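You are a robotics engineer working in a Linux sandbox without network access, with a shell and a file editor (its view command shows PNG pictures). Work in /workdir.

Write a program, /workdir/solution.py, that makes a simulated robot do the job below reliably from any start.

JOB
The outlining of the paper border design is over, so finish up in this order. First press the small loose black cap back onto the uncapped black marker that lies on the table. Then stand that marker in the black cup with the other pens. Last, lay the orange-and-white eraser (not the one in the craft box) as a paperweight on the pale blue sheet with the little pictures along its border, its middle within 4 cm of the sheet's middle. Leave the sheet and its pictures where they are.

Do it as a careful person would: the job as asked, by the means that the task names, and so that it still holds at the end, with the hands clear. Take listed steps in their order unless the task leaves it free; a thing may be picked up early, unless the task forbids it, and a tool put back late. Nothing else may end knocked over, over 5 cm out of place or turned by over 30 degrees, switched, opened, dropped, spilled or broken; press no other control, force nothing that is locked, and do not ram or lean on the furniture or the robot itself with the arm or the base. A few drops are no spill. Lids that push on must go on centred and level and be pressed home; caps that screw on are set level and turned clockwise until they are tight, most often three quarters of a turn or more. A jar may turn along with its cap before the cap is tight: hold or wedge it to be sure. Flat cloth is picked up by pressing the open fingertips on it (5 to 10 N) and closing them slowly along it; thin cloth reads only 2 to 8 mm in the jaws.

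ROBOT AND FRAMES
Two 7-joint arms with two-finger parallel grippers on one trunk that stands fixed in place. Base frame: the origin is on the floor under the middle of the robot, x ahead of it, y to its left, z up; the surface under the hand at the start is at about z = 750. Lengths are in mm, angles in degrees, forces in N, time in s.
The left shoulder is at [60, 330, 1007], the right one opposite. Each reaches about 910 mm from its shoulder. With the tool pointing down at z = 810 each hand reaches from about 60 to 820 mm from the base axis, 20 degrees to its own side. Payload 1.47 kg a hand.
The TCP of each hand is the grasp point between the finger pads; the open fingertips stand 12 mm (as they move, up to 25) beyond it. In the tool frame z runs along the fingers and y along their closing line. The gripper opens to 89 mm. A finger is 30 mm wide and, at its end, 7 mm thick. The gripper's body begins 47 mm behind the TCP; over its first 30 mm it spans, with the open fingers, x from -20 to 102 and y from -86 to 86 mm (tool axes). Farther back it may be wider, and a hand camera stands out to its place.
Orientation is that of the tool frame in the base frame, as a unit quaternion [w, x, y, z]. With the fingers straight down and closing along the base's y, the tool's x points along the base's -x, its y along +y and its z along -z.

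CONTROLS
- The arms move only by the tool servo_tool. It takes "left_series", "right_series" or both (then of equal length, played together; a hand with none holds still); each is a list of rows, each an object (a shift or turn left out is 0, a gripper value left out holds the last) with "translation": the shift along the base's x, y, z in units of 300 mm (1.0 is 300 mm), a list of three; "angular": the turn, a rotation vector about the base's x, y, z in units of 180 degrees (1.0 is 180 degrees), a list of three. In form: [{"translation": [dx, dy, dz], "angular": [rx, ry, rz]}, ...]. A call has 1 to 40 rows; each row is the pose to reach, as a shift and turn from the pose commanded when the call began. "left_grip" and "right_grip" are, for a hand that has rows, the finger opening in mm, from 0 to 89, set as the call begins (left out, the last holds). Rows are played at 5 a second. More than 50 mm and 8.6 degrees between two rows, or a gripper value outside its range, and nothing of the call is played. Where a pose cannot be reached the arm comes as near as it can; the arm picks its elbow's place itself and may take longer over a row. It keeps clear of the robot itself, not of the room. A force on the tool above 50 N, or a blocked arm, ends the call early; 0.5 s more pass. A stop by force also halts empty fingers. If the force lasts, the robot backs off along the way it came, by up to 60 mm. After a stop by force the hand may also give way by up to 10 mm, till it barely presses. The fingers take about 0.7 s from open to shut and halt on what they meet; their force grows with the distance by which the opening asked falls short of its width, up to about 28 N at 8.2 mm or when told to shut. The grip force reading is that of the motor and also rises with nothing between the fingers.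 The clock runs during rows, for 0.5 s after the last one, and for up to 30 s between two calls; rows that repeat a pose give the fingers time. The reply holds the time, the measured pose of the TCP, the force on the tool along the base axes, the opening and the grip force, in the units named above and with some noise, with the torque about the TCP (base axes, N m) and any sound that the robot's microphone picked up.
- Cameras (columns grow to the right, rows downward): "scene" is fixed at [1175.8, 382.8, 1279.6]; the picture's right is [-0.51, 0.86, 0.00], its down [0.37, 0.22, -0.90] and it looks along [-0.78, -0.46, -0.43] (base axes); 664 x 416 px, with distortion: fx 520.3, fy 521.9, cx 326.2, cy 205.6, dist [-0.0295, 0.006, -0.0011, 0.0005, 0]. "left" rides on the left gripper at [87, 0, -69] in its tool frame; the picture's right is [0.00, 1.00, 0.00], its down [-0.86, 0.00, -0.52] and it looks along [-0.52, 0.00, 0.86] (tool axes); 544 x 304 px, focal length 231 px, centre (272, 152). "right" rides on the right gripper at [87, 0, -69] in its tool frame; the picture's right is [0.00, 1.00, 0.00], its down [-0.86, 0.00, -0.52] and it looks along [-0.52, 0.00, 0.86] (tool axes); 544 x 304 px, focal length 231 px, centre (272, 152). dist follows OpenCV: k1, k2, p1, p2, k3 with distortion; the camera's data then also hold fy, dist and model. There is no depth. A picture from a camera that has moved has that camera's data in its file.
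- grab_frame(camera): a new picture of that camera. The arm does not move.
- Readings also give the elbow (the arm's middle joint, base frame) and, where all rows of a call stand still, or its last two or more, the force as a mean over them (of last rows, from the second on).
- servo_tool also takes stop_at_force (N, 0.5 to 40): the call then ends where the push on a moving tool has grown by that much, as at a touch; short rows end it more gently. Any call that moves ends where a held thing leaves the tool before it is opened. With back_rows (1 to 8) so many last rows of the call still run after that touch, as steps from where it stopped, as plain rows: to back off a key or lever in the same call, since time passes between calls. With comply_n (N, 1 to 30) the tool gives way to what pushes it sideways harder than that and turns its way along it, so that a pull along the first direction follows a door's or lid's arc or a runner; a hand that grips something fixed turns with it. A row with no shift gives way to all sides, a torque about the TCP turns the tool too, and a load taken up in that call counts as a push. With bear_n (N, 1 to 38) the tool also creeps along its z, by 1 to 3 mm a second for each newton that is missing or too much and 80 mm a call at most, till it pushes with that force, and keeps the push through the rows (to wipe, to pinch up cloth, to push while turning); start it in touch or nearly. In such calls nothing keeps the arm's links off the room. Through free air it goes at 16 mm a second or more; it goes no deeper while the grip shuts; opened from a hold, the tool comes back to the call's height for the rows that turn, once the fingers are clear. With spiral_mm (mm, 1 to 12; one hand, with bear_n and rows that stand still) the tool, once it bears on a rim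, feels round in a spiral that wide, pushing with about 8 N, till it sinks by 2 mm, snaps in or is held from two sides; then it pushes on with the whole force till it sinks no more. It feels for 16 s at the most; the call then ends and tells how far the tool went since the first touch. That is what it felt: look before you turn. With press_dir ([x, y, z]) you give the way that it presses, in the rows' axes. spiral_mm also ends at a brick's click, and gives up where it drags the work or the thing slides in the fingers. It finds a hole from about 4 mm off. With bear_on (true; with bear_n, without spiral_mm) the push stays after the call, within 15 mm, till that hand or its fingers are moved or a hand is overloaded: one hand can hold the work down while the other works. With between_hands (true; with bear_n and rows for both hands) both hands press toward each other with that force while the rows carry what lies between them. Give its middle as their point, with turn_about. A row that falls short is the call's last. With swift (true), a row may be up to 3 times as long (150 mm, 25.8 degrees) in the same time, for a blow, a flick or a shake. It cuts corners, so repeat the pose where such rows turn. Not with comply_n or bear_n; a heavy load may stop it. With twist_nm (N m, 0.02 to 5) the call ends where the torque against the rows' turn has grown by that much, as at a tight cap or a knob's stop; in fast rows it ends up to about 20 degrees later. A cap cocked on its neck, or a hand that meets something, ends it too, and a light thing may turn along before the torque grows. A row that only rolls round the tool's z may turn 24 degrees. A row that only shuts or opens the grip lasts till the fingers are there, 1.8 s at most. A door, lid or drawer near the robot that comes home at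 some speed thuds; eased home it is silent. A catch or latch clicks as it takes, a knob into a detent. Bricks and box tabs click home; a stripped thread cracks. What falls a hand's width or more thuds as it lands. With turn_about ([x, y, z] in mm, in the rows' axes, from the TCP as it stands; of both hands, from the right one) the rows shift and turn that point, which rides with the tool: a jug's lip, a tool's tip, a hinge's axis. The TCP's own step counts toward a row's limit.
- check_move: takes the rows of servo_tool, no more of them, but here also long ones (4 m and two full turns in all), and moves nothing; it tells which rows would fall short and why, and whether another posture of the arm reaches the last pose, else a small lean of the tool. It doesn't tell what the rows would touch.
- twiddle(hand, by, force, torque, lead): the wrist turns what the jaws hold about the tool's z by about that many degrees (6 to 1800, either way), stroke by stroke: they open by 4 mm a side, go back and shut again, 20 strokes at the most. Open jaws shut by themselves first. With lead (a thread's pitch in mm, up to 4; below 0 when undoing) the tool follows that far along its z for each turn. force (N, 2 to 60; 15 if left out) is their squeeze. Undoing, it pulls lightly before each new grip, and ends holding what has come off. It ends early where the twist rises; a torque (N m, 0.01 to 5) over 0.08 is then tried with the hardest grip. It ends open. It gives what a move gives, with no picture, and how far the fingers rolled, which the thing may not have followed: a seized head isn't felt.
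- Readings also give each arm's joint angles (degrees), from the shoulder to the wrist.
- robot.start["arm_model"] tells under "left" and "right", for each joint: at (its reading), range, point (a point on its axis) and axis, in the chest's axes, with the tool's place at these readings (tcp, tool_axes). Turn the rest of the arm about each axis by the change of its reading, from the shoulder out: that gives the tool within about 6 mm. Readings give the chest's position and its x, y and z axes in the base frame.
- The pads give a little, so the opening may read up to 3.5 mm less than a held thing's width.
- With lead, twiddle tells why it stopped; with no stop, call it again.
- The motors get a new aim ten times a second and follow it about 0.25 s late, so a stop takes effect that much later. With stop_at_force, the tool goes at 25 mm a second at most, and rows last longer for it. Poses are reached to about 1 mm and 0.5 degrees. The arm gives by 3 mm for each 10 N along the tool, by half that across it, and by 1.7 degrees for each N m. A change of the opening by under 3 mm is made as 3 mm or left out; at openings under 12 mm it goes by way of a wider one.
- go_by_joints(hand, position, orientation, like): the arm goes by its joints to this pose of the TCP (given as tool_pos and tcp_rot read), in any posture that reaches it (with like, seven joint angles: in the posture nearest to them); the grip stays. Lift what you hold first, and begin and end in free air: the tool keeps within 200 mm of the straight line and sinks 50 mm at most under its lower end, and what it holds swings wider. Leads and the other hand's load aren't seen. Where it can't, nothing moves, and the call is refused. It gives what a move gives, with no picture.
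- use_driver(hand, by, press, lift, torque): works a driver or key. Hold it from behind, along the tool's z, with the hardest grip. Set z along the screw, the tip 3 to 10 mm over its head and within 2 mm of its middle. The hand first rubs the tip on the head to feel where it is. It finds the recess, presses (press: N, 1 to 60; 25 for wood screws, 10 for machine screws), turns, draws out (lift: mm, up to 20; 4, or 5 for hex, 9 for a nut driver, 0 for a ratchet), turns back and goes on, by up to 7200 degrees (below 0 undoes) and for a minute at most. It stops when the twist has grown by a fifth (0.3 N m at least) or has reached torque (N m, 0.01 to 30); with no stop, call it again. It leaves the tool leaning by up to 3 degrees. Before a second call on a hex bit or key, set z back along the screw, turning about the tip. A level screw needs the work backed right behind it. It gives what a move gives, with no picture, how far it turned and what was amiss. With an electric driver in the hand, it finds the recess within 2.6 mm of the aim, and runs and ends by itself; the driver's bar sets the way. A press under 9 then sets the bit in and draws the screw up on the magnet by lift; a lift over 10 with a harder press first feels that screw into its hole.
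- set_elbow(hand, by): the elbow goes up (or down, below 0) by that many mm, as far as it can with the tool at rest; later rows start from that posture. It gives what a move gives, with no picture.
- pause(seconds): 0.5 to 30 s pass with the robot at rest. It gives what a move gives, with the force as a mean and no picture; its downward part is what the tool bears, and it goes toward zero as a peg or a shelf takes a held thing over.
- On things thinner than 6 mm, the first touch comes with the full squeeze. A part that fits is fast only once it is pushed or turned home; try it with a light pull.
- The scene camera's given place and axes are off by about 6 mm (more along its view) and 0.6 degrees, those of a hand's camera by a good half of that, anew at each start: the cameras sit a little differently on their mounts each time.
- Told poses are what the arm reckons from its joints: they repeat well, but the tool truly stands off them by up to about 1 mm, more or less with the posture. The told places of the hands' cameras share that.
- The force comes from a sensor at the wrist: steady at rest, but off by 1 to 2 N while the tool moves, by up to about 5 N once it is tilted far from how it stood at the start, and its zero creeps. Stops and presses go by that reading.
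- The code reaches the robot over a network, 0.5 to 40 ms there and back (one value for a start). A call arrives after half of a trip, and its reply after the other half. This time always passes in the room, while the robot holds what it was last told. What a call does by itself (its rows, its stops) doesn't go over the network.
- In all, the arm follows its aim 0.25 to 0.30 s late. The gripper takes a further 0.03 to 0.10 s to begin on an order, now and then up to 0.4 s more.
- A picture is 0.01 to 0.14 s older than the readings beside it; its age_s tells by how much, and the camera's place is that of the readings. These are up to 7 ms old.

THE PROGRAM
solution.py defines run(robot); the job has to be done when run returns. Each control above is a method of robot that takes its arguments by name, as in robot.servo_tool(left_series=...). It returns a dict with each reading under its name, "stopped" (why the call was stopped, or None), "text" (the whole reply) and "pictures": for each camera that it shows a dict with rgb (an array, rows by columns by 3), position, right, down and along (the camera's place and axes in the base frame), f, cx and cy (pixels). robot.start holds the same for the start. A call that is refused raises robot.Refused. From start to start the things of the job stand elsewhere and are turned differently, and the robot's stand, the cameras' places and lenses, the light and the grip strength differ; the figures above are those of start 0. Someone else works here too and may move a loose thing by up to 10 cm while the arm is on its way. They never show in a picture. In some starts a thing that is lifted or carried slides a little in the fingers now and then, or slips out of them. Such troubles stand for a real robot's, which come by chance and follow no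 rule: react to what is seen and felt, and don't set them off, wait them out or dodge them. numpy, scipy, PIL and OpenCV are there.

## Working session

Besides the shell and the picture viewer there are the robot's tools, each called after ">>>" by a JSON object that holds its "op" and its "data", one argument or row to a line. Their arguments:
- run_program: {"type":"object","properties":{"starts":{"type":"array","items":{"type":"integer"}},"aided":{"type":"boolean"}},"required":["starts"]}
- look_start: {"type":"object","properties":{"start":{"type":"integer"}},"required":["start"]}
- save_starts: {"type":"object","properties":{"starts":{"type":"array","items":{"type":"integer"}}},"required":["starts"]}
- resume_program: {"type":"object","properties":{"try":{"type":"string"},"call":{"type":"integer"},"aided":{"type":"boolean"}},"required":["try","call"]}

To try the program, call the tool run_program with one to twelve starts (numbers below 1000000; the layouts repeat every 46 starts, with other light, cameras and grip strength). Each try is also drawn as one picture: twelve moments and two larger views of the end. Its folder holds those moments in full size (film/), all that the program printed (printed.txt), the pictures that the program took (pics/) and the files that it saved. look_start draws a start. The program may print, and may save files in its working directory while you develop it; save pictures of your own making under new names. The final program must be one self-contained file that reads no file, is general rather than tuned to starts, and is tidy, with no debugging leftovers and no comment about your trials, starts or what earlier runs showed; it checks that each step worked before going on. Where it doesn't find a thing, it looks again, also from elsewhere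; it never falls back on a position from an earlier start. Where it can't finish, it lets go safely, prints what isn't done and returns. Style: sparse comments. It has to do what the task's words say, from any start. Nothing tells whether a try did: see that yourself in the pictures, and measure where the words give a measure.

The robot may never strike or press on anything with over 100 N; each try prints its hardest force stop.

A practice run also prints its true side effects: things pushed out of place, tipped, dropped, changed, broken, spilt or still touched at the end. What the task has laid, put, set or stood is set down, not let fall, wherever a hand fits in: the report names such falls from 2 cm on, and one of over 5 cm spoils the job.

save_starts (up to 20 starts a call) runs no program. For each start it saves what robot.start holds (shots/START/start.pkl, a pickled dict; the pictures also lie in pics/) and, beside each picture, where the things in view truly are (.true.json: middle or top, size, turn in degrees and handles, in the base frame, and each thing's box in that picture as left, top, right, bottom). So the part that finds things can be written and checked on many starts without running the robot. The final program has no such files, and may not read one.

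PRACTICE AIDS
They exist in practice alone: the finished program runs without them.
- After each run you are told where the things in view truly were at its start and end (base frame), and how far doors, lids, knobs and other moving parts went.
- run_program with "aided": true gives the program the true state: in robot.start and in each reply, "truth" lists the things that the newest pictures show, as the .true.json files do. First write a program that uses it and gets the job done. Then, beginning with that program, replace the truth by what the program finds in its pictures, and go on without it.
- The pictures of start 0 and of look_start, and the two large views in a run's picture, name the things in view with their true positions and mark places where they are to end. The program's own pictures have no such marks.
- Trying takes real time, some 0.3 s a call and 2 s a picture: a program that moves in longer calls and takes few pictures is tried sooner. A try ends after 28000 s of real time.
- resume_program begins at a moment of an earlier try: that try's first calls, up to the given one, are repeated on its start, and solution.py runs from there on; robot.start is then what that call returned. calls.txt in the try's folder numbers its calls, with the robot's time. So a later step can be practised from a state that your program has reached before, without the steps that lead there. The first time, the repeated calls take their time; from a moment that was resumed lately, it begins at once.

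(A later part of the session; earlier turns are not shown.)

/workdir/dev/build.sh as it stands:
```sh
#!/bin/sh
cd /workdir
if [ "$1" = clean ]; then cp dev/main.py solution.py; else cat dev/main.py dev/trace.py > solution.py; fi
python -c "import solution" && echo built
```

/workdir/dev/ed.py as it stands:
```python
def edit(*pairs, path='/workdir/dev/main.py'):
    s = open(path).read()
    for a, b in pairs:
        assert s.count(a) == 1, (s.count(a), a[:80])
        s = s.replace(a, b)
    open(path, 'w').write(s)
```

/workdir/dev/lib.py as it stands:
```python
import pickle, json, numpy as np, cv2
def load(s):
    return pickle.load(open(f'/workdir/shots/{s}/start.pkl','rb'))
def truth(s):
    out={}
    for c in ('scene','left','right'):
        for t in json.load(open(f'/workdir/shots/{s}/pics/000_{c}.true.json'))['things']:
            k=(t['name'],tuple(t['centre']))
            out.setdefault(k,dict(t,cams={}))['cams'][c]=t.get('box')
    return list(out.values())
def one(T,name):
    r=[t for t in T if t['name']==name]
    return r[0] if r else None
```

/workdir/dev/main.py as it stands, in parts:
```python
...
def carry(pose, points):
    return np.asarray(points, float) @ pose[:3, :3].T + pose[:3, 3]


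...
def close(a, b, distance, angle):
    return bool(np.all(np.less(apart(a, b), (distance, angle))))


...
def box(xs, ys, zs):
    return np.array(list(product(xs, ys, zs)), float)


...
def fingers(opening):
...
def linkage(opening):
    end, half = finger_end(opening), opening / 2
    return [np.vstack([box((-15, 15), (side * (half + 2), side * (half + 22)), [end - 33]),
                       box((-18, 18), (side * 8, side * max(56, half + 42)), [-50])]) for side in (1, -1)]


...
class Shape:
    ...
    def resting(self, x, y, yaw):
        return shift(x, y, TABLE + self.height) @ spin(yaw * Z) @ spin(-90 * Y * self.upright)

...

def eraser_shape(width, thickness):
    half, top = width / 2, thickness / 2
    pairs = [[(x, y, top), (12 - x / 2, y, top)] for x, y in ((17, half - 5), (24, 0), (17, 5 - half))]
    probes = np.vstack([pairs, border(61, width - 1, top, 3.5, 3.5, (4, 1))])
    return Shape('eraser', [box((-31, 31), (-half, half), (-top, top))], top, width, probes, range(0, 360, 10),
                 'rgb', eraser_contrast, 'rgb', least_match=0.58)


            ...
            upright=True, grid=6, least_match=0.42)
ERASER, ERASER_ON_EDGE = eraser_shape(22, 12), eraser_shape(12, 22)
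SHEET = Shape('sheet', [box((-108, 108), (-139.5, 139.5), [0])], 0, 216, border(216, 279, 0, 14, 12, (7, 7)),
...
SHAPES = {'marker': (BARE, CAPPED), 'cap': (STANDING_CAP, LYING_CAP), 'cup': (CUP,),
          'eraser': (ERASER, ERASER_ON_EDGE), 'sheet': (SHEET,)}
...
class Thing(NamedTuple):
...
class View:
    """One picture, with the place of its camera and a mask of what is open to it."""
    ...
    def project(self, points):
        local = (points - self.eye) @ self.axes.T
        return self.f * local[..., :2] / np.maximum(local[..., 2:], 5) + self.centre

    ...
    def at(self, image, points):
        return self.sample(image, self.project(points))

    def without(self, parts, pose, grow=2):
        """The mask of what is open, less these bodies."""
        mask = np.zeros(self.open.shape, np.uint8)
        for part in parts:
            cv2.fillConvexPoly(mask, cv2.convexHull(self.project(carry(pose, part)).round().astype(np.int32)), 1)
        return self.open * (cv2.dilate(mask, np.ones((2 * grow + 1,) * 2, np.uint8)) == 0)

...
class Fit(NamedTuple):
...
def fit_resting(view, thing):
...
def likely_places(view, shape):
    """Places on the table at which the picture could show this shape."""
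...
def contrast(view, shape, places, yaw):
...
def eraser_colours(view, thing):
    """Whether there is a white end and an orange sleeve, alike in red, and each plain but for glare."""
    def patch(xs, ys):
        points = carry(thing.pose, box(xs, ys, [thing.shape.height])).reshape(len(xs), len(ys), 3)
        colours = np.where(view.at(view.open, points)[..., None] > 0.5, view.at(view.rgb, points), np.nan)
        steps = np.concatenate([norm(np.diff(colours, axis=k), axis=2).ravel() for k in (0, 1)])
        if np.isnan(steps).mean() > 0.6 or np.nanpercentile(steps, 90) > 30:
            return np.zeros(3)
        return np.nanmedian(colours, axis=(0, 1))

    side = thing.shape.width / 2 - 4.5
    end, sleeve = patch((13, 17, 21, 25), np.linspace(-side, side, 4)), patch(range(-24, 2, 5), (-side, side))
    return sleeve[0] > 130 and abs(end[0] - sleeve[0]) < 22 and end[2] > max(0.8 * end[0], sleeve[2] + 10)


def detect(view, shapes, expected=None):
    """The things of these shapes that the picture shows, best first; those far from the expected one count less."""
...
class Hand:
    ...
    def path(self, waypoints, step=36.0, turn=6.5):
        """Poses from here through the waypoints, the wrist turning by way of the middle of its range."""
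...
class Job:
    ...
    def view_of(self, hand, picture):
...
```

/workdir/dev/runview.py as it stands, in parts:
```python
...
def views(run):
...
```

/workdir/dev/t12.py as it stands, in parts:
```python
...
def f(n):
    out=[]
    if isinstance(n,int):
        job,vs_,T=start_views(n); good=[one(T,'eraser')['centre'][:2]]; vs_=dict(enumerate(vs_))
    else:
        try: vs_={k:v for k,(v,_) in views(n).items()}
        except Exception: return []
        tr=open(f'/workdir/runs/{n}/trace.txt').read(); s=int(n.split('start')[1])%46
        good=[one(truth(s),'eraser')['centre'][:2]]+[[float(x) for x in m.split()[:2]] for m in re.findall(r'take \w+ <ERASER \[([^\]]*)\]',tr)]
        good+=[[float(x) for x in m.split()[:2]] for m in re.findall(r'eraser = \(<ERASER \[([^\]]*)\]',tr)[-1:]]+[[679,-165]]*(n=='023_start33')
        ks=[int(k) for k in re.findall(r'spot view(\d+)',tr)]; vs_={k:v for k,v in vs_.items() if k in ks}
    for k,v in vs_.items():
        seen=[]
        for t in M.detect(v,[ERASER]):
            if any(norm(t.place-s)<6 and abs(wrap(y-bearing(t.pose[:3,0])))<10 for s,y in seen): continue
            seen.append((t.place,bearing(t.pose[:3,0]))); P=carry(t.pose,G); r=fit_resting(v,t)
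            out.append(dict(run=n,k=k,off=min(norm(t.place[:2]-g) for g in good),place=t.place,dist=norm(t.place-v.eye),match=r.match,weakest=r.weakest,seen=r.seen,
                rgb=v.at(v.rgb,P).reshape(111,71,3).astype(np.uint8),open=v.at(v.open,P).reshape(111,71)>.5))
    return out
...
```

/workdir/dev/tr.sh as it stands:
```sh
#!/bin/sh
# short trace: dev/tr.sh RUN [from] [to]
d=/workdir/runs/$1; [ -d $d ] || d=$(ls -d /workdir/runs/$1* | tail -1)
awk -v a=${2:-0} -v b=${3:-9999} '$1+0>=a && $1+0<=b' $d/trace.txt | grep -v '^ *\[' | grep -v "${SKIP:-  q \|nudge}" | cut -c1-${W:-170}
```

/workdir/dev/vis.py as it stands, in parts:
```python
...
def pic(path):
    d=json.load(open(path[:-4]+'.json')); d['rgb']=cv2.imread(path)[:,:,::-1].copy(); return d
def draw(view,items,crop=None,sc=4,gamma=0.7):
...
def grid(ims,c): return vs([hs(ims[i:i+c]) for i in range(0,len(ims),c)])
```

>>> {"op": "resume_program", "data": {
  "try": "030_start24",
  "call": 140
}}

```text
start 24: the program ran to its end; ended at 256 s after 40 calls; force stops 0; side effects: none; picture: runs/034_start24/film.png
truly, at the start (base frame, mm): permanent marker middle [387.0, 230.0, 756.0], turned 90.0 degrees; pen cup middle [617.0, 85.0, 796.0], turned -59.0 degrees; eraser middle [324.0, -175.0, 756.0], turned -23.0 degrees; border sheet middle [787.0, -105.0, 750.0], its own corners [[904.0, -237.0, 750.0], [885.0, 41.0, 750.0], [670.0, 27.0, 750.0], [689.0, -252.0, 750.0]], 100% lying open; whiteboard marker cap middle [609.0, 101.0, 871.0], turned -121.0 degrees; paint marker cap middle [599.0, 87.0, 864.0], turned -25.0 degrees; felt pen cap middle [629.0, 124.0, 886.0], turned 170.0 degrees; permanent marker cap middle [400.0, 50.0, 767.0], turned 90.0 degrees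; felt pen cap middle [647.0, 114.0, 894.0], turned 119.0 degrees; highlighter cap middle [609.0, 71.0, 848.0], turned 90.0 degrees; felt pen cap middle [656.0, 98.0, 888.0], turned 70.0 degrees; gel pen cap middle [656.0, 78.0, 882.0], turned 23.0 degrees; ballpoint pen cap middle [649.0, 62.0, 876.0], turned -22.0 degrees; paint marker middle [599.0, 88.0, 815.0], turned -25.0 degrees; whiteboard marker middle [609.0, 101.0, 818.0], turned -121.0 degrees; felt pen middle [626.0, 116.0, 826.0], turned 170.0 degrees
truly, at the end (base frame, mm): permanent marker middle [624.0, 86.0, 821.0], turned 39.0 degrees; pen cup middle [617.0, 85.0, 796.0], turned -59.0 degrees; eraser middle [786.0, -106.0, 756.0], turned 93.0 degrees; border sheet middle [788.0, -105.0, 750.0], its own corners [[905.0, -237.0, 750.0], [886.0, 41.0, 750.0], [671.0, 27.0, 750.0], [689.0, -252.0, 750.0]], 100% lying open; roller drum middle [525.0, 450.0, 766.0], turned to 0.6 degrees (shut 0.0, open 360.0); rubber roller middle [534.0, 384.0, 762.0], turned 98.0 degrees; camera cut-out middle [634.0, 415.0, 750.0], its own corners [[642.0, 394.0, 750.0], [651.0, 431.0, 751.0], [629.0, 436.0, 751.0], [620.0, 399.0, 750.0]], 100% lying open; plant cut-out middle [649.0, 365.0, 750.0], its own corners [[670.0, 366.0, 750.0], [666.0, 377.0, 750.0], [633.0, 374.0, 751.0], [641.0, 348.0, 750.0]], 100% lying open; envelope cut-out middle [635.0, 305.0, 750.0], its own corners [[648.0, 277.0, 750.0], [655.0, 329.0, 751.0], [622.0, 334.0, 751.0], [615.0, 281.0, 750.0]], 100% lying open; paper burnisher middle [615.0, 550.0, 753.0], turned 102.0 degrees; felt pen cap middle [629.0, 124.0, 886.0], turned 170.0 degrees; whiteboard marker cap middle [609.0, 101.0, 871.0], turned -121.0 degrees; felt pen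 cap middle [647.0, 114.0, 894.0], turned 119.0 degrees; lamp cut-out middle [626.0, 225.0, 750.0], its own corners [[636.0, 198.0, 750.0], [638.0, 229.0, 750.0], [608.0, 236.0, 750.0], [621.0, 200.0, 750.0]], 100% lying open; clock cut-out middle [701.0, 427.0, 750.0], its own corners [[711.0, 410.0, 750.0], [719.0, 432.0, 751.0], [691.0, 443.0, 751.0], [684.0, 418.0, 750.0]], 100% lying open; paint marker cap middle [599.0, 87.0, 864.0], turned -25.0 degrees
truly, parts that move: box latch turns from 0 (shut) to 128 (open) degrees: 128 at the start, 128 to 128 on the way, 128 at the end; binder clip jaw turns from 0 (shut) to 35 (open) degrees: -0 at the start, -0 to -0 on the way, -0 at the end; binder clip jaw turns from 0 (shut) to 35 (open) degrees: -0 at the start, -0 to -0 on the way, -0 at the end; binder clip jaw turns from 0 (shut) to 35 (open) degrees: -0 at the start, -0 to -0 on the way, -0 at the end; binder clip jaw turns from 0 (shut) to 35 (open) degrees: -0 at the start, -0 to -0 on the way, -0 at the end; roller drum turns from 0 (shut) to 360 (open) degrees: 0.6 at the start, 0.6 to 0.6 on the way, 0.6 at the end
[]
cpu 19 calls 38
```

```bash
cd /workdir && SKIP='  q \|sheet' dev/tr.sh 034_start24 0 160; cat dev/runview.py; ls runs/034_start24/pics/*.png
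```

```text
  0   spot view marker = (<CAPPED [ 454.  -339.4  755.8] y-86> <CAPPED [ 455.8 -368.8  755.8] y93>)
  0   spot view cap = ()
  0   spot view cap = ()
  0   spot view cup = ()
  0   spot view cup = (<CUP [620.7  86.1 795. ] y0> <CUP [620.8  86.1 795. ] y0>)
  0   spot view eraser = (<ERASER_ON_EDGE [ 626.1 -138.4  761. ] y33>)
  2   travel right [[ 740.3 -113.8  978.6] h17 l34] 89 = True
  3 > locate right eraser
  5   travel right [[ 640.2 -127.6  905.4] h19 l10] 89 = True
  6   spot view6 eraser = (<ERASER_ON_EDGE [ 626.5 -139.6  761. ] y33>)
  8   travel right [[ 642.5 -164.5  835.3] h-57 l30] 84 ([[ 627.6 -141.4  777.7] h-57 l30]) = True
  9   spot view9 eraser = ()
  9 > take right <ERASER_ON_EDGE [ 626.9 -139.8  761. ] y32> <G c5.9 [[ 628.  -141.6  777.7] h-58 l30] w62>
 11   feel right [[ 628.  -141.6  785.7] h-58 l30] = False
 12   feel right [[ 628.  -141.6  765.1] h-58 l30] = True
 13   nudge right [-3.4 -0.  -5.9] F [-0.2 -0.  -0.4] 
 18 > put_down right ((4.2 [[ 763.5 -121.5  761. ] h0 l120]) (4.2 [[ 763.5 -121.5  761. ] h0 l120]) +2158)
 20   travel right [[ 774.9 -105.7  836. ] h0 l30] = True
 21   feel right [[ 774.9 -105.7  781. ] h0 l30] = False
 22   feel right [[ 774.9 -105.7  763. ] h0 l30] = True
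 23   nudge right [ 0.5 -0.  -0.9] F [ 0.1  0.1 -0.2] 
 29   travel right [[ 739.9 -114.1  978.6] h17 l34] 89 = True
 30 > locate right eraser
 32   travel right [[ 772.6 -104.1  905.7] h17 l22] 89 = True
 33   spot view33 eraser = (<ERASER [ 787.2 -106.   756. ] y92>)
 33 > park left
 36   travel left [[ 430.  400. 1030.] h11 l0] = True
 36 > park right
 38   travel right [[ 430. -400. 1030.] h-11 l0] = True
"""Rebuilds the views of a run: views(run) -> {call: (View, info)}"""
import sys, glob; sys.path.insert(0,'/workdir/dev')
from main import *
import main as M
from vis import *
np.set_printoptions(suppress=True, precision=1, linewidth=200)
def views(run):
    d=(glob.glob(f'/workdir/runs/{run}') or sorted(glob.glob(f'/workdir/runs/{run}*')))[-1]; V=pickle.load(open(d+'/views.pkl','rb'))
    files=[f for f in sorted(glob.glob(d+'/pics/*.png')) if '/000_' not in f]
    out={}
    for (n,info),f in zip(sorted(V.items()),files):
        assert f.endswith(info['side']+'.png'),(n,f)
        v=View(pic(f),info['camera']); T=info['hands'][info['side']][0]
        for pose,o,_ in info['hands'].values():
            if apart(pose,T)[0]<200: v.open=v.without(fingers(o)+linkage(o),pose)
        out[n]=(v,info)
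    return out
runs/034_start24/pics/169_left.png
runs/034_start24/pics/170_right.png
runs/034_start24/pics/173_right.png
runs/034_start24/pics/177_right.png
runs/034_start24/pics/180_right.png
runs/034_start24/pics/186_right.png
runs/034_start24/pics/187_right.png
runs/034_start24/pics/189_right.png
runs/034_start24/pics/197_right.png
runs/034_start24/pics/200_right.png
runs/034_start24/pics/204_right.png
runs/034_start24/pics/207_right.png
```

```bash
cd /workdir && python3 - <<'EOF'
import cv2,numpy as np
fs=['034_start24/pics/180_right','034_start24/pics/186_right','034_start24/pics/189_right','034_start24/pics/197_right','034_start24/pics/200_right','034_start24/pics/207_right']
im=[cv2.imread(f'runs/{f}.png') for f in fs]
cv2.imwrite('pics/g.png',np.vstack([np.hstack(im[i:i+2]) for i in (0,2,4)]))
EOF
```

```text
(no output)
```

View /workdir/pics/g.png

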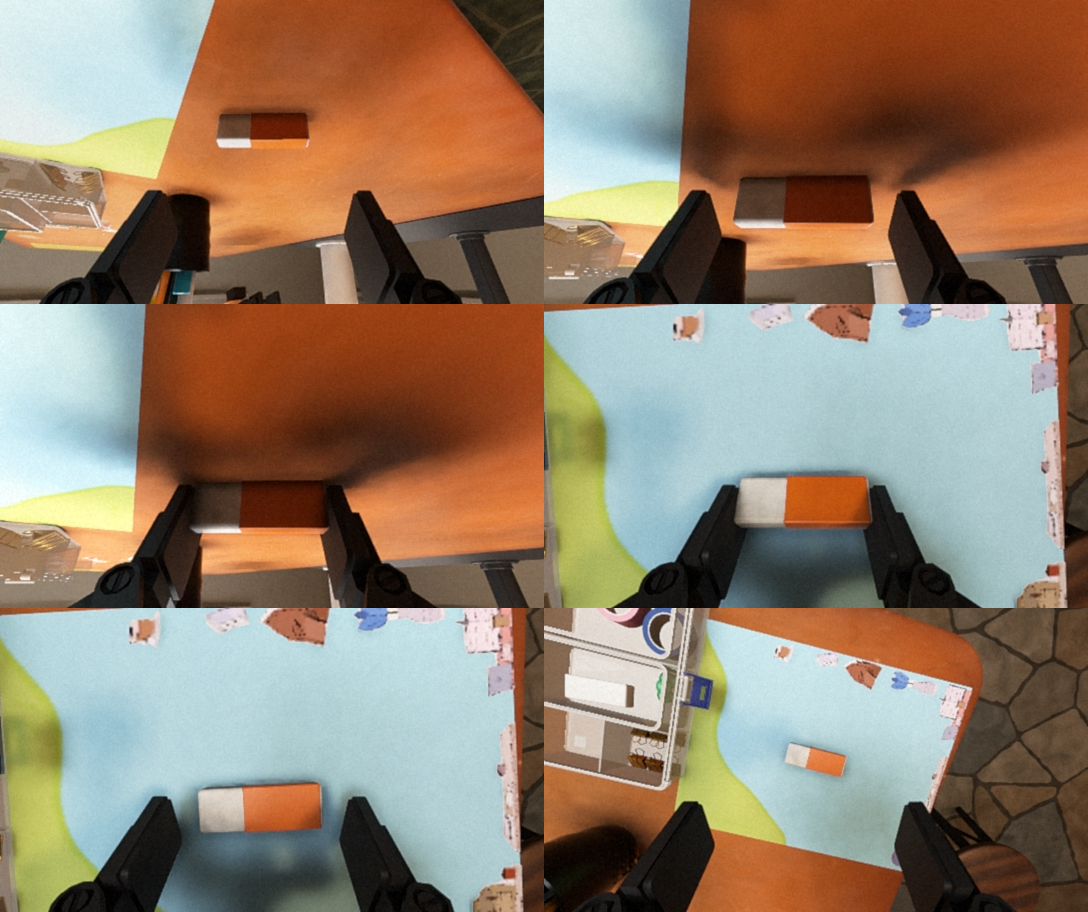

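```bash
cd /workdir && cat > dev/t18.py <<'EOF'
"""On-edge false positives in the eraser views of earlier runs"""
import sys,re,glob,os; sys.path.insert(0,'/workdir/dev')
from runview import *
n=bad=0
for d in sorted(glob.glob('/workdir/runs/0[23]*')):
    run=d.split('/')[-1]
    if not os.path.exists(d+'/views.pkl') or run[:3] in('025','026','027','028','031','032','033','034'): continue
    try: V=views(run)
    except Exception as e: print(run,'skip',repr(e)[:60]); continue
    for m in re.finditer(r'spot view(\d+) eraser = (.*)',open(d+'/trace.txt').read()):
        v,info=V[int(m[1])]
        f=detect(v,SHAPES['eraser']); n+=1
        kinds=''.join('F' if t.shape is ERASER else 'E' for t in f)
        if kinds[:1]!='F': print(run,m[1],kinds,[t.place for t in f[:2]],'| was',m[2][:50],flush=True)
print(n)
EOF
(timeout 550 python3 dev/t18.py > /tmp/t18.out 2>&1 &) ; timeout 550 python3 dev/mock.py "range(46)" "[1]" 0.0005 0.1 2>&1 | tail -8; cat /tmp/t18.out
```

```text
4/104 ok off12 calls112 cpu11 carry2616 cup16 hands15 q392 q564 q7160 dev25 resets5 
13/113 ok off0 calls191 cpu12 carry2625 cup29 hands15 q3164 q573 q7157 dev265 resets12 2x marker slipped out of fingers.; 1x marker had to be moved to a better place first.
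24/124 ok off0 calls114 cpu9 carry1916 cup76 hands15 q3110 q573 q7154 dev14 resets5 
38/138 ok off8 calls204 cpu12 carry3022 cup24 hands15 q3100 q573 q7154 dev125 resets11 2x marker slipped out of fingers.; 1x marker had to be moved to a better place first.; 1x eraser slipped out of fingers.
41/141 ok off0 calls261 cpu21 carry5335 cup29 hands17 q3102 q573 q7159 dev100 resets9 3x cap slipped out of fingers.; 1x cap had to be moved to a better place first.; 2x marker slipped out of fingers.; 1x marker had to be moved to a better place first.
46 of 46 {'q3': 164, 'q5': 81, 'q7': 175, 'dev': 265, 'short': 0, 'noroute': 0} [('marker slipped out of fingers.', 25), ('cap slipped out of fingers.', 10), ('eraser slipped out of fingers.', 10), ('cap had to be moved to a better place first.', 6), ('marker had to be moved to a better place first.', 5)]
020_start34 114  [] | was ()
020_start34 121  [] | was ()
020_start34 125  [] | was ()
020_start34 129  [] | was ()
020_start34 132  [] | was ()
020_start34 142  [] | was ()
020_start34 145  [] | was ()
020_start34 148  [] | was ()
020_start34 151  [] | was ()
020_start34 154  [] | was ()
020_start34 157  [] | was ()
020_start34 160  [] | was ()
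020_start34 166  [] | was ()
020_start34 169  [] | was ()
020_start34 172  [] | was ()
020_start34 178  [] | was ()
020_start34 181 E [array([729.5, 238.8, 761. ])] | was ()
020_start34 184  [] | was ()
020_start34 187  [] | was ()
020_start34 190  [] | was ()
020_start34 193  [] | was ()
020_start9 126  [] | was ()
020_start9 129  [] | was ()
020_start9 135  [] | was ()
020_start9 138  [] | was ()
023_start33 152  [] | was ()
023_start33 158  [] | was ()
023_start33 165  [] | was ()
023_start33 171  [] | was ()
023_start33 176  [] | was ()
023_start33 197  [] | was ()
023_start33 200 E [array([538.6, 302.2, 761. ])] | was ()
023_start33 203  [] | was ()
023_start33 206  [] | was ()
023_start33 209  [] | was ()
023_start33 245  [] | was ()
023_start33 251  [] | was ()
023_start33 257  [] | was ()
023_start33 263  [] | was ()
023_start33 268  [] | was ()
023_start33 289  [] | was ()
023_start33 292 E [array([538.6, 303. , 761. ])] | was ()
023_start33 295  [] | was ()
023_start33 298  [] | was ()
023_start33 301  [] | was ()
023_start33 317 E [array([731.8, 234.3, 761. ])] | was ()
023_start33 320  [] | was ()
023_start33 326 E [array([545.4, -61.4, 761. ])] | was (<ERASER [620.2 324.9 756. ] y-58>)
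023_start33 330  [] | was ()
023_start33 335  [] | was ()
023_start33 339  [] | was ()
023_start33 344  [] | was ()
023_start33 349  [] | was ()
```

```bash
cd /workdir && sleep 120; cat /tmp/t18.out | grep -v '  \[\] ' ; cat dev/vis.py | head -60
```

```text
020_start34 181 E [array([729.5, 238.8, 761. ])] | was ()
023_start33 200 E [array([538.6, 302.2, 761. ])] | was ()
023_start33 292 E [array([538.6, 303. , 761. ])] | was ()
023_start33 317 E [array([731.8, 234.3, 761. ])] | was ()
023_start33 326 E [array([545.4, -61.4, 761. ])] | was (<ERASER [620.2 324.9 756. ] y-58>)
029_start13 100 E [array([ 606.4, -175.7,  761. ])] | was (<ERASER [ 610.7 -174.7  756. ] y100>)
030_start24 144 E [array([ 626.6, -139.5,  761. ])] | was ()
030_start24 147 EE [array([ 626.4, -139.2,  761. ]), array([ 626.4, -139.2,  761. ])] | was ()
030_start24 151 E [array([ 626.4, -138.7,  761. ])] | was ()
030_start24 154 E [array([ 626.1, -139.5,  761. ])] | was ()
030_start24 169 E [array([ 624. , -139.4,  761. ])] | was ()
030_start24 182 E [array([ 626.7, -139.4,  761. ])] | was ()
030_start24 185 E [array([ 626.3, -139.5,  761. ])] | was ()
030_start24 188 E [array([ 626.8, -138.4,  761. ])] | was ()
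030_start24 192 E [array([ 626.7, -140.2,  761. ])] | was ()
030_start24 195 EE [array([ 624.9, -137.4,  761. ]), array([ 624.9, -137.4,  761. ])] | was ()
030_start24 198 E [array([ 624.2, -138.3,  761. ])] | was ()
import sys; sys.path.insert(0,'/workdir/dev')
import numpy as np, cv2, json, pickle
from scipy.spatial.transform import Rotation
def P(rep,h):
    q=rep[h+'_tcp_rot']; T=np.eye(4); T[:3,:3]=Rotation.from_quat([*q[1:],q[0]]).as_matrix(); T[:3,3]=rep[h+'_tool_pos']; return T
def pic(path):
    d=json.load(open(path[:-4]+'.json')); d['rgb']=cv2.imread(path)[:,:,::-1].copy(); return d
def draw(view,items,crop=None,sc=4,gamma=0.7):
    im=(255*(view.rgb[:,:,::-1]/255)**gamma).astype(np.uint8).copy()
    im[view.open<0.5]=im[view.open<0.5]*0.7+np.array([60,0,0])
    x0,y0,x1,y1=crop or (0,0,im.shape[1],im.shape[0])
    im=cv2.resize(im[y0:y1,x0:x1],None,fx=sc,fy=sc,interpolation=cv2.INTER_CUBIC)
    for parts,T in items:
        p,n=view.outline(parts,T); px=view.project(p@T[:3,:3].T+T[:3,3])
        for u,v in px: cv2.circle(im,(int((u-x0+.5)*sc),int((v-y0+.5)*sc)),1 if sc>2 else 0,(0,255,0),-1)
    return im
def hs(ims):
    H=max(i.shape[0] for i in ims); return np.hstack([np.pad(i,((0,H-i.shape[0]),(0,4),(0,0))) for i in ims])
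def vs(ims):
    W=max(i.shape[1] for i in ims); return np.vstack([np.pad(i,((0,4),(0,W-i.shape[1]),(0,0))) for i in ims])
def grid(ims,c): return vs([hs(ims[i:i+c]) for i in range(0,len(ims),c)])
```

```bash
cd /workdir && cat > dev/t19.py <<'EOF'
import sys; sys.path.insert(0,'/workdir/dev')
from runview import *
ims=[]
for run,ns in (('020_start34',[181]),('023_start33',[200,292,317,326]),('029_start13',[100]),('030_start24',[144,147,151,169,185,195])):
    V=views(run)
    for n in ns:
        v,_=V[n]; f=detect(v,[ERASER_ON_EDGE])
        if not f: print(run,n,'none'); continue
        t=f[0]; r=fit_resting(v,t); u,w=v.project(t.place).astype(int)
        x0,y0=int(np.clip(u-45,0,454)),int(np.clip(w-45,0,214))
        ims.append(draw(v,[(t.shape.parts,t.pose)],(x0,y0,x0+90,y0+90),3,1))
        side=t.shape.width/2-4.5
        g=lambda xs,ys: np.median(v.at(v.rgb,carry(t.pose,box(xs,ys,[11]))),0)
        print(run,n,t.place,f'seen {r.seen:.2f} match {r.match:.2f} weak {r.weakest:.2f} dist {norm(v.eye-t.place):.0f}','end',g((13,17,21,25),[0]),'sleeve',g(range(-24,2,5),[0]), 'flat:',[(x.place,round(fit_resting(v,x).match,2)) for x in detect(v,[ERASER])])
cv2.imwrite('/workdir/pics/g.png',grid(ims,4))
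EOF
python3 dev/t19.py
```

```text
020_start34 181 [729.5 238.8 761. ] seen 1.00 match 0.68 weak 0.56 dist 581 end [254.4 254.7 253.4] sleeve [255.  254.4 237.4] flat: []
023_start33 200 [538.6 302.2 761. ] seen 1.00 match 0.72 weak 0.00 dist 409 end [254.8 252.7 212.6] sleeve [254.9 248.1 202.5] flat: []
023_start33 292 [538.6 303.  761. ] seen 1.00 match 0.69 weak 0.03 dist 409 end [253.8 247.  208.4] sleeve [254.1 243.7 199.3] flat: []
023_start33 317 [731.8 234.3 761. ] seen 1.00 match 0.61 weak 0.51 dist 408 end [255.  251.  243.8] sleeve [237.3 169.8 101.3] flat: []
023_start33 326 [545.4 -61.4 761. ] seen 1.00 match 0.66 weak 0.31 dist 542 end [255. 255. 245.] sleeve [254.4 254.9 230.1] flat: []
029_start13 100 [ 606.4 -175.7  761. ] seen 1.00 match 0.62 weak 0.13 dist 182 end [254.5 247.3 244. ] sleeve [254.3 141.1  59.8] flat: []
030_start24 144 [ 626.6 -139.5  761. ] seen 1.00 match 0.88 weak 0.81 dist 258 end [216.9 201.9 179.1] sleeve [222.1 105.8  26.4] flat: []
030_start24 147 [ 626.4 -139.2  761. ] seen 1.00 match 0.89 weak 0.87 dist 247 end [227.6 213.5 193.7] sleeve [224.8 114.1  43.2] flat: []
030_start24 151 [ 626.4 -138.7  761. ] seen 1.00 match 0.95 weak 0.93 dist 386 end [241.6 238.6 231.5] sleeve [242.1 149.5  72.8] flat: []
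030_start24 169 [ 624.  -139.4  761. ] seen 1.00 match 0.93 weak 0.67 dist 558 end [241.2 238.4 237.4] sleeve [238.5 214.1 157.7] flat: []
030_start24 185 [ 626.3 -139.5  761. ] seen 1.00 match 0.90 weak 0.88 dist 258 end [212.9 196.9 174.5] sleeve [224.6 107.3  23.7] flat: []
030_start24 195 [ 624.9 -137.4  761. ] seen 1.00 match 0.94 weak 0.91 dist 454 end [239.9 237.5 235.3] sleeve [240.7 181.  102.7] flat: []
```

View /workdir/pics/g.png

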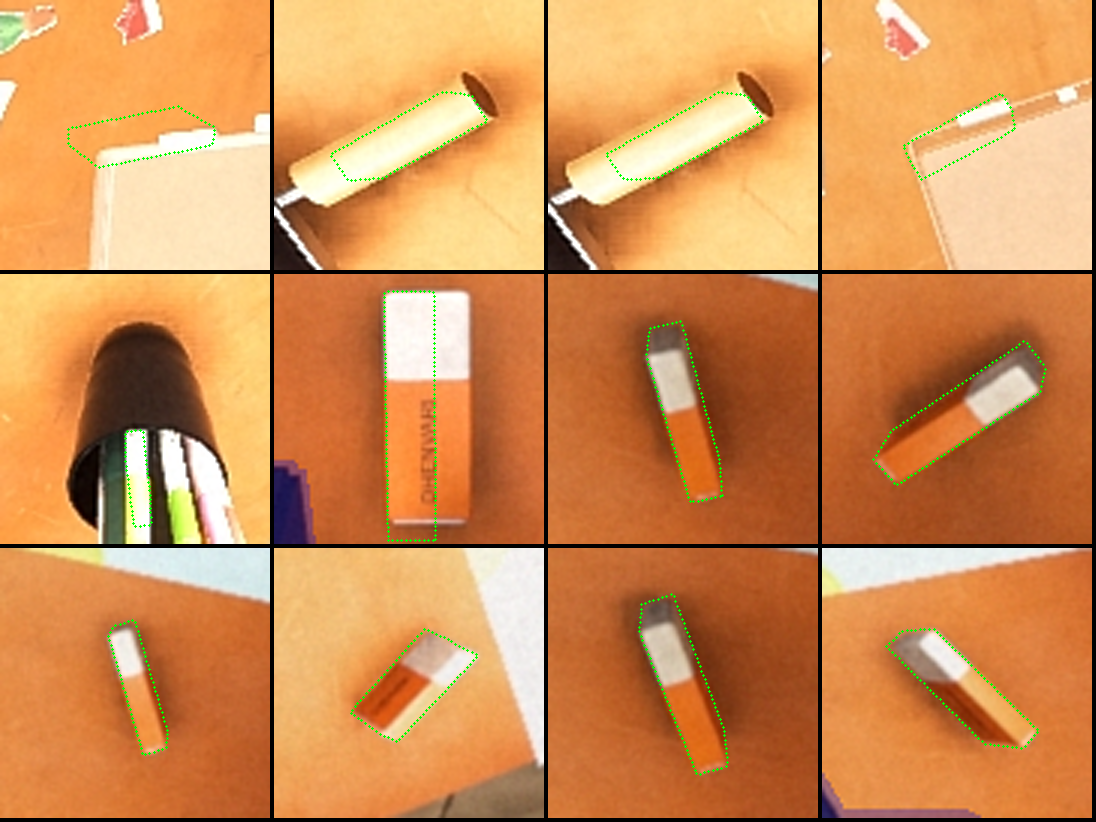

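```bash
cd /workdir && cat > dev/t20.py <<'EOF'
import sys; sys.path.insert(0,'/workdir/dev')
from runview import *
def why(v,t0):
    r=fit_resting(v,t0); t=Thing(t0.shape,r.pose)
    pl=likely_places(v,t.shape); near=pl[norm(pl-t.place,axis=1)<5]
    sc=max([contrast(v,t.shape,near,y).max() for y in t.shape.yaws]) if len(near) else -1
    out=f'{t.place} seen {r.seen:.2f} match {r.match:.2f} weak {r.weakest:.2f} contrast {sc:.2f} colours {eraser_colours(v,t)}'
    side=t.shape.width/2-4.5
    for xs,ys in (((13,17,21,25),np.linspace(-side,side,4)),(range(-24,2,5),(-side,side))):
        pts=carry(t.pose,box(xs,ys,[t.shape.height])).reshape(len(xs),len(ys),3); c=v.at(v.rgb,pts)
        st=np.concatenate([norm(np.diff(c,axis=k),axis=2).ravel() for k in (0,1)])
        out+=f' | {np.median(c,axis=(0,1))} p90 {np.percentile(st,90):.0f} open {v.at(v.open,pts).mean():.1f}'
    return out,t
if __name__=='__main__':
    ims=[]
    v,_=views('029_start13')[100]
    for yaw in (100,280):
        o,t=why(v,Thing(ERASER,ERASER.resting(610.7,-174.7,yaw))); print(o)
        u,w=v.project(t.place).astype(int); x0,y0=int(np.clip(u-60,0,424)),int(np.clip(w-60,0,184))
        ims.append(draw(v,[(t.shape.parts,t.pose)],(x0,y0,x0+120,y0+120),3,1))
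    d='/workdir/runs/033_start24'; V=pickle.load(open(d+'/views.pkl','rb'))
    files=[f for f in sorted(glob.glob(d+'/pics/*.png')) if 'scene' not in f and '/000_' not in f][2:]
    for (n,info),f in zip(sorted(V.items()),files):
        if n in (112,128):
            v=View(pic(f),info['camera']); pose,o,_=info['hands']['right']; v.open=v.without(fingers(o)+linkage(o),pose)
            o,t=why(v,Thing(ERASER,info['known']['eraser'][1])); print(n,o)
            u,w=v.project(t.place).astype(int); x0,y0=int(np.clip(u-60,0,424)),int(np.clip(w-60,0,184))
            ims.append(draw(v,[(t.shape.parts,t.pose)],(x0,y0,x0+120,y0+120),3,1))
    cv2.imwrite('/workdir/pics/g.png',grid(ims,4))
EOF
python3 dev/t20.py; tail -3 /tmp/t18.out
```

```text
[ 610.7 -174.7  756. ] seen 1.00 match 0.92 weak 0.84 contrast 1.00 colours False | [253.9 245.9 240.1] p90 11 open 1.0 | [254.4 144.2  62.7] p90 32 open 1.0
[ 610.7 -174.7  756. ] seen 1.00 match 0.92 weak 0.84 contrast 1.00 colours False | [239.4 126.7  55.2] p90 21 open 1.0 | [253.4 240.1 229.8] p90 95 open 1.0
112 [598.  -85.8 756. ] seen 1.00 match 0.80 weak 0.45 contrast 1.00 colours False | [232.4 221.6 210.4] p90 21 open 1.0 | [202.8  92.6  32.1] p90 33 open 1.0
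128 [599.5 -84.4 756. ] seen 1.00 match 0.90 weak 0.88 contrast 1.00 colours False | [249.2 238.9 226.7] p90 20 open 1.0 | [215.4 100.7  36. ] p90 45 open 1.0
030_start32 170  [] | was ()
030_start32 173  [] | was ()
263
```

View /workdir/pics/g.png

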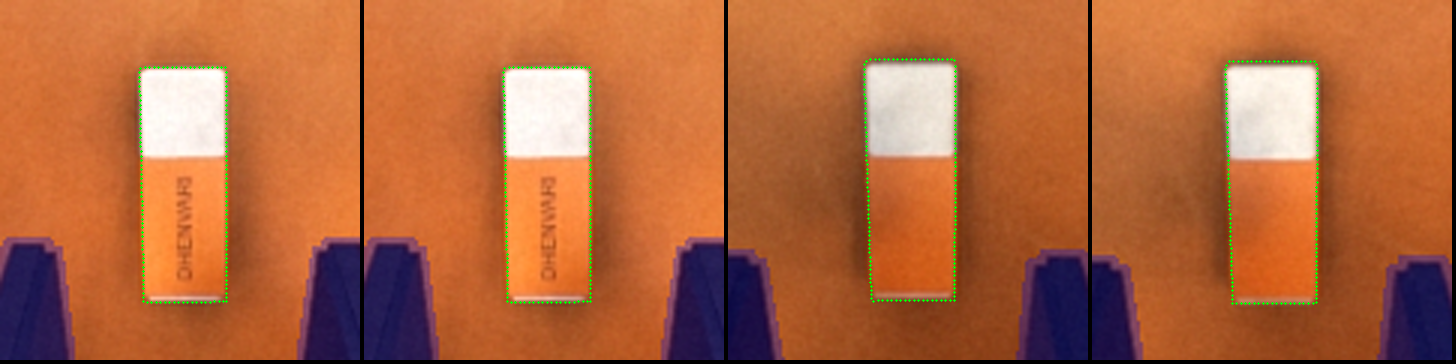

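```bash
cd /workdir && cat dev/starts.py && cat > dev/t21.py <<'EOF'
"""Caches every eraser candidate that passes the outline fit, with its colour features. python3 dev/t21.py runs|shots"""
import sys,re,glob,os; sys.path.insert(0,'/workdir/dev')
from runview import *
M.eraser_colours=lambda v,t: True
def feats(v,t):
    out=[]; side=t.shape.width/2-4.5
    for xs,ys in (((13,17,21,25),np.linspace(-side,side,4)),(range(-24,2,5),(-side,side))):
        pts=carry(t.pose,box(xs,ys,[t.shape.height])).reshape(len(xs),len(ys),3)
        c=np.where(v.at(v.open,pts)[...,None]>0.5,v.at(v.rgb,pts),np.nan)
        st=np.concatenate([norm(np.diff(c,axis=k),axis=2).ravel() for k in (0,1)])
        if np.isnan(st).mean()>0.6: return None
        out+=[np.nanmedian(c,axis=(0,1)),np.nanpercentile(st,90)]
    return out
def cands(tag,v,truth=None):
    res=[]
    for t in detect(v,[ERASER]):
        if any(close(t.pose,r['pose'],3,10) for r in res): continue
        f=feats(v,t)
        if f is None: continue
        r=fit_resting(v,t); u,w=v.project(t.place).astype(int); x0,y0=int(np.clip(u-50,0,444)),int(np.clip(w-50,0,204))
        res.append(dict(tag=tag,pose=t.pose,f=f,fit=tuple(r[1:]),dist=norm(v.eye-t.place),im=draw(v,[(t.shape.parts,t.pose)],(x0,y0,x0+100,y0+100),2,1)))
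    return res
R=[]
if sys.argv[1]=='runs':
    for d in sorted(glob.glob('/workdir/runs/0[23]*')):
        run=d.split('/')[-1]
        if not os.path.exists(d+'/views.pkl') or run[:3] in('025','026','027','028','031','032','033','034'): continue
        try: V=views(run)
        except Exception as e: continue
        for m in re.finditer(r'spot view(\d+) eraser = (.*)',open(d+'/trace.txt').read()):
            R+=cands(f'{run}/{m[1]}',V[int(m[1])][0])
else:
    class Rb: pass
    for s in range(60):
        rb=Rb(); rb.start=pickle.load(open(f'/workdir/shots/{s}/start.pkl','rb')); j=Job(rb)
        for h in j.link.hands: R+=cands(f's{s}/{h.side}',j.view_of(h,rb.start['pictures'][h.side]))
pickle.dump(R,open(f'/workdir/dev/t21_{sys.argv[1]}.pkl','wb')); print(len(R))
EOF
(timeout 570 python3 dev/t21.py runs > /tmp/a.out 2>&1 &) ; timeout 570 python3 dev/t21.py shots; sleep 20; cat /tmp/a.out
```

```text
"""Views of the saved starts, with the truth."""
import sys; sys.path.insert(0,'/workdir/dev')
from main import *
from lib import load, truth, one
np.set_printoptions(suppress=True, precision=1, linewidth=200)
class _R:
    def __init__(s,n): s.start=load(n)
def start_views(n):
    job=Job(_R(n)); return job,[job.view_of(h,job.link.readings['pictures'][h.side]) for h in job.link.hands],truth(n)
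def yaw_of(t): return [v for k,v in t.items() if 'turn' in k or 'yaw' in k][0]
1015
672
```

```bash
cd /workdir && cat > dev/t22.py <<'EOF'
import sys; sys.path.insert(0,'/workdir/dev')
from runview import *
R=pickle.load(open('/workdir/dev/t21_runs.pkl','rb'))+pickle.load(open('/workdir/dev/t21_shots.pkl','rb'))
def old(f):
    end,re,sl,rs=f; return max(re,rs)<=30 and sl[0]>130 and abs(end[0]-sl[0])<22 and end[2]>max(.8*end[0],sl[2]+10)
def new(f):
    end,re,sl,rs=f; c=end[2]-sl[2]; slack=0.25*max(c-80,0)
    return max(re,rs)<=30+slack and sl[0]>130 and abs(end[0]-sl[0])<22+slack and end[2]>max(.8*end[0],sl[2]+10)
print(sum(old(r['f']) for r in R),sum(new(r['f']) for r in R))
ims=[]
for r in R:
    if new(r['f']) and not old(r['f']):
        print(len(ims),r['tag'],r['pose'][:2,3],[np.round(x) for x in r['f']],np.round(r['fit'],2)*100,round(r['dist'])); ims.append(r['im'])
print('old ones with low match')
for r in sorted([r for r in R if old(r['f'])],key=lambda r:r['fit'][1])[:18]:
    print(len(ims),r['tag'],r['pose'][:2,3],[np.round(x) for x in r['f']],np.round(r['fit'],2)*100,round(r['dist'])); ims.append(r['im'])
cv2.imwrite('/workdir/pics/g.png',grid(ims,7))
EOF
python3 dev/t22.py
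```

```text
247 250
0 029_start13/100 [ 610.7 -174.7] [array([254., 246., 240.], dtype=float32), np.float32(11.0), array([254., 144.,  63.], dtype=float32), np.float32(32.0)] [100.  92.  84.] 187
1 030_start30/100 [ 238.  -161.9] [array([235., 230., 228.], dtype=float32), np.float32(11.0), array([226., 129.,  46.], dtype=float32), np.float32(48.0)] [96. 67. 23.] 574
2 s46/left [330.9 -46.4] [array([253., 251., 241.], dtype=float32), np.float32(7.0), array([251., 163.,  72.], dtype=float32), np.float32(37.0)] [99. 71. 11.] 455
old ones with low match
3 s50/left [722.7 126.2] [array([255., 252., 232.], dtype=float32), np.float32(9.0), array([249., 222., 173.], dtype=float32), np.float32(19.0)] [100.  45.   1.] 650
4 024_start18/142 [ 786. -110.] [array([246., 239., 230.], dtype=float32), np.float32(12.0), array([255., 174., 115.], dtype=float32), np.float32(15.0)] [100.  65.   0.] 240
5 030_start16/134 [ 836.  -105.8] [array([255., 255., 255.], dtype=float32), np.float32(2.0), array([255., 239., 177.], dtype=float32), np.float32(23.0)] [100.  65.   2.] 239
6 024_start11/266 [ 837.6 -105.2] [array([255., 254., 246.], dtype=float32), np.float32(6.0), array([255., 208., 150.], dtype=float32), np.float32(9.0)] [100.  66.   4.] 240
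7 024_start18/145 [ 786.2 -109. ] [array([254., 254., 254.], dtype=float32), np.float32(5.0), array([254., 195., 126.], dtype=float32), np.float32(17.0)] [100.  68.   2.] 240
8 030_start30/100 [ 236.  -165.2] [array([235., 231., 228.], dtype=float32), np.float32(6.0), array([227., 129.,  45.], dtype=float32), np.float32(13.0)] [94. 69. 18.] 576
9 023_start20/221 [ 786.6 -104.3] [array([254., 249., 244.], dtype=float32), np.float32(14.0), array([249., 147.,  85.], dtype=float32), np.float32(26.0)] [100.  69.   0.] 239
10 023_start25/257 [ 786.8 -105.5] [array([237., 232., 217.], dtype=float32), np.float32(11.0), array([242., 174., 115.], dtype=float32), np.float32(18.0)] [100.  70.  21.] 239
11 023_start33/155 [ 663.  -168.4] [array([254., 252., 239.], dtype=float32), np.float32(8.0), array([254., 141.,  44.], dtype=float32), np.float32(7.0)] [100.  70.  18.] 505
12 023_start33/194 [ 664.1 -166.3] [array([255., 254., 250.], dtype=float32), np.float32(4.0), array([254., 158.,  61.], dtype=float32), np.float32(6.0)] [100.  70.  25.] 477
13 s59/left [ 605.8 -172.6] [array([255., 255., 253.], dtype=float32), np.float32(3.0), array([255., 213., 122.], dtype=float32), np.float32(18.0)] [100.  70.  16.] 670
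14 024_start33/174 [ 785.8 -154. ] [array([255., 251., 235.], dtype=float32), np.float32(11.0), array([255., 149.,  63.], dtype=float32), np.float32(12.0)] [100.  71.   4.] 239
15 023_start33/191 [ 665.9 -166.6] [array([255., 254., 254.], dtype=float32), np.float32(5.0), array([254., 156.,  56.], dtype=float32), np.float32(8.0)] [100.  71.  26.] 474
16 030_start32/215 [790.  -52.3] [array([211., 208., 198.], dtype=float32), np.float32(7.0), array([212., 153.,  89.], dtype=float32), np.float32(7.0)] [100.  72.   3.] 239
17 023_start33/283 [ 679.6 -162.2] [array([255., 254., 249.], dtype=float32), np.float32(6.0), array([254., 154.,  57.], dtype=float32), np.float32(6.0)] [100.  72.  17.] 472
18 030_start30/134 [ 785.9 -154.8] [array([226., 222., 216.], dtype=float32), np.float32(8.0), array([223., 118.,  42.], dtype=float32), np.float32(7.0)] [100.  72.   1.] 240
19 029_start10/116 [ 786.9 -103.4] [array([212., 210., 203.], dtype=float32), np.float32(9.0), array([209., 112.,  42.], dtype=float32), np.float32(7.0)] [100.  72.  12.] 240
20 023_start34/122 [ 782.5 -155.7] [array([224., 221., 204.], dtype=float32), np.float32(8.0), array([226., 131.,  56.], dtype=float32), np.float32(8.0)] [100.  73.   7.] 240
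```

View /workdir/pics/g.png

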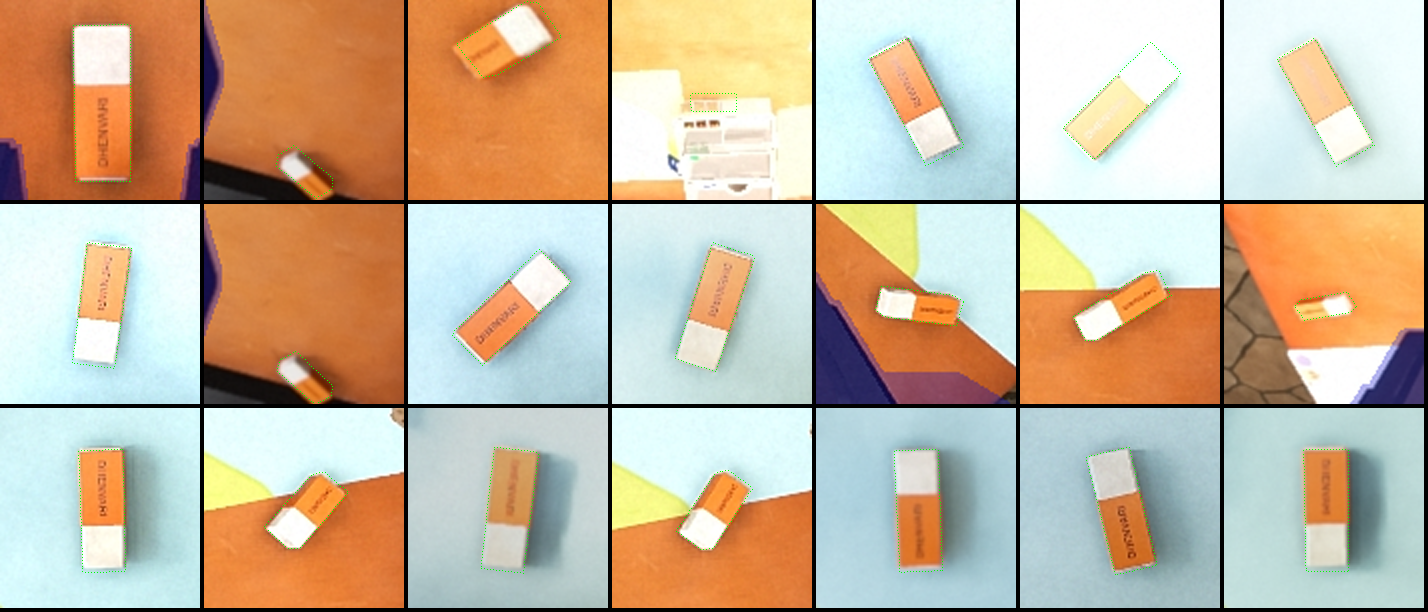

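```bash
cd /workdir && python3 - <<'EOF'
import sys; sys.path.insert(0,'dev')
from ed import edit
edit(
("def eraser_shape(width, thickness):","def eraser_shape(width, thickness, least_match):"),
("'rgb', eraser_contrast, 'rgb', least_match=0.58)","'rgb', eraser_contrast, 'rgb', least_match=least_match)"),
("eraser_shape(22, 12), eraser_shape(12, 22)","eraser_shape(22, 12, 0.58), eraser_shape(12, 22, 0.76)"),
('''    """Whether there is a white end and an orange sleeve, alike in red, and each plain but for glare."""''',
 '''    """Whether there is a white end and an orange sleeve, alike in red, and each plain but for glare and shade."""'''),
('''        if np.isnan(steps).mean() > 0.6 or np.nanpercentile(steps, 90) > 30:
            return np.zeros(3)
        return np.nanmedian(colours, axis=(0, 1))

    side = thing.shape.width / 2 - 4.5
    end, sleeve = patch((13, 17, 21, 25), np.linspace(-side, side, 4)), patch(range(-24, 2, 5), (-side, side))
    return sleeve[0] > 130 and abs(end[0] - sleeve[0]) < 22 and end[2] > max(0.8 * end[0], sleeve[2] + 10)
''','''        if np.isnan(steps).mean() > 0.6:
            return np.zeros(3), np.inf
        return np.nanmedian(colours, axis=(0, 1)), np.nanpercentile(steps, 90)

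    side = thing.shape.width / 2 - 4.5
    end, end_grain = patch((13, 17, 21, 25), np.linspace(-side, side, 4))
    sleeve, sleeve_grain = patch(range(-24, 2, 5), (-side, side))
    slack = max(end[2] - sleeve[2] - 80, 0) / 4
    return (max(end_grain, sleeve_grain) < 30 + slack and abs(end[0] - sleeve[0]) < 22 + slack
            and sleeve[0] > 130 and end[2] > max(0.8 * end[0], sleeve[2] + 10))
'''),
)
EOF
sh dev/build.sh
```

```text
built
```

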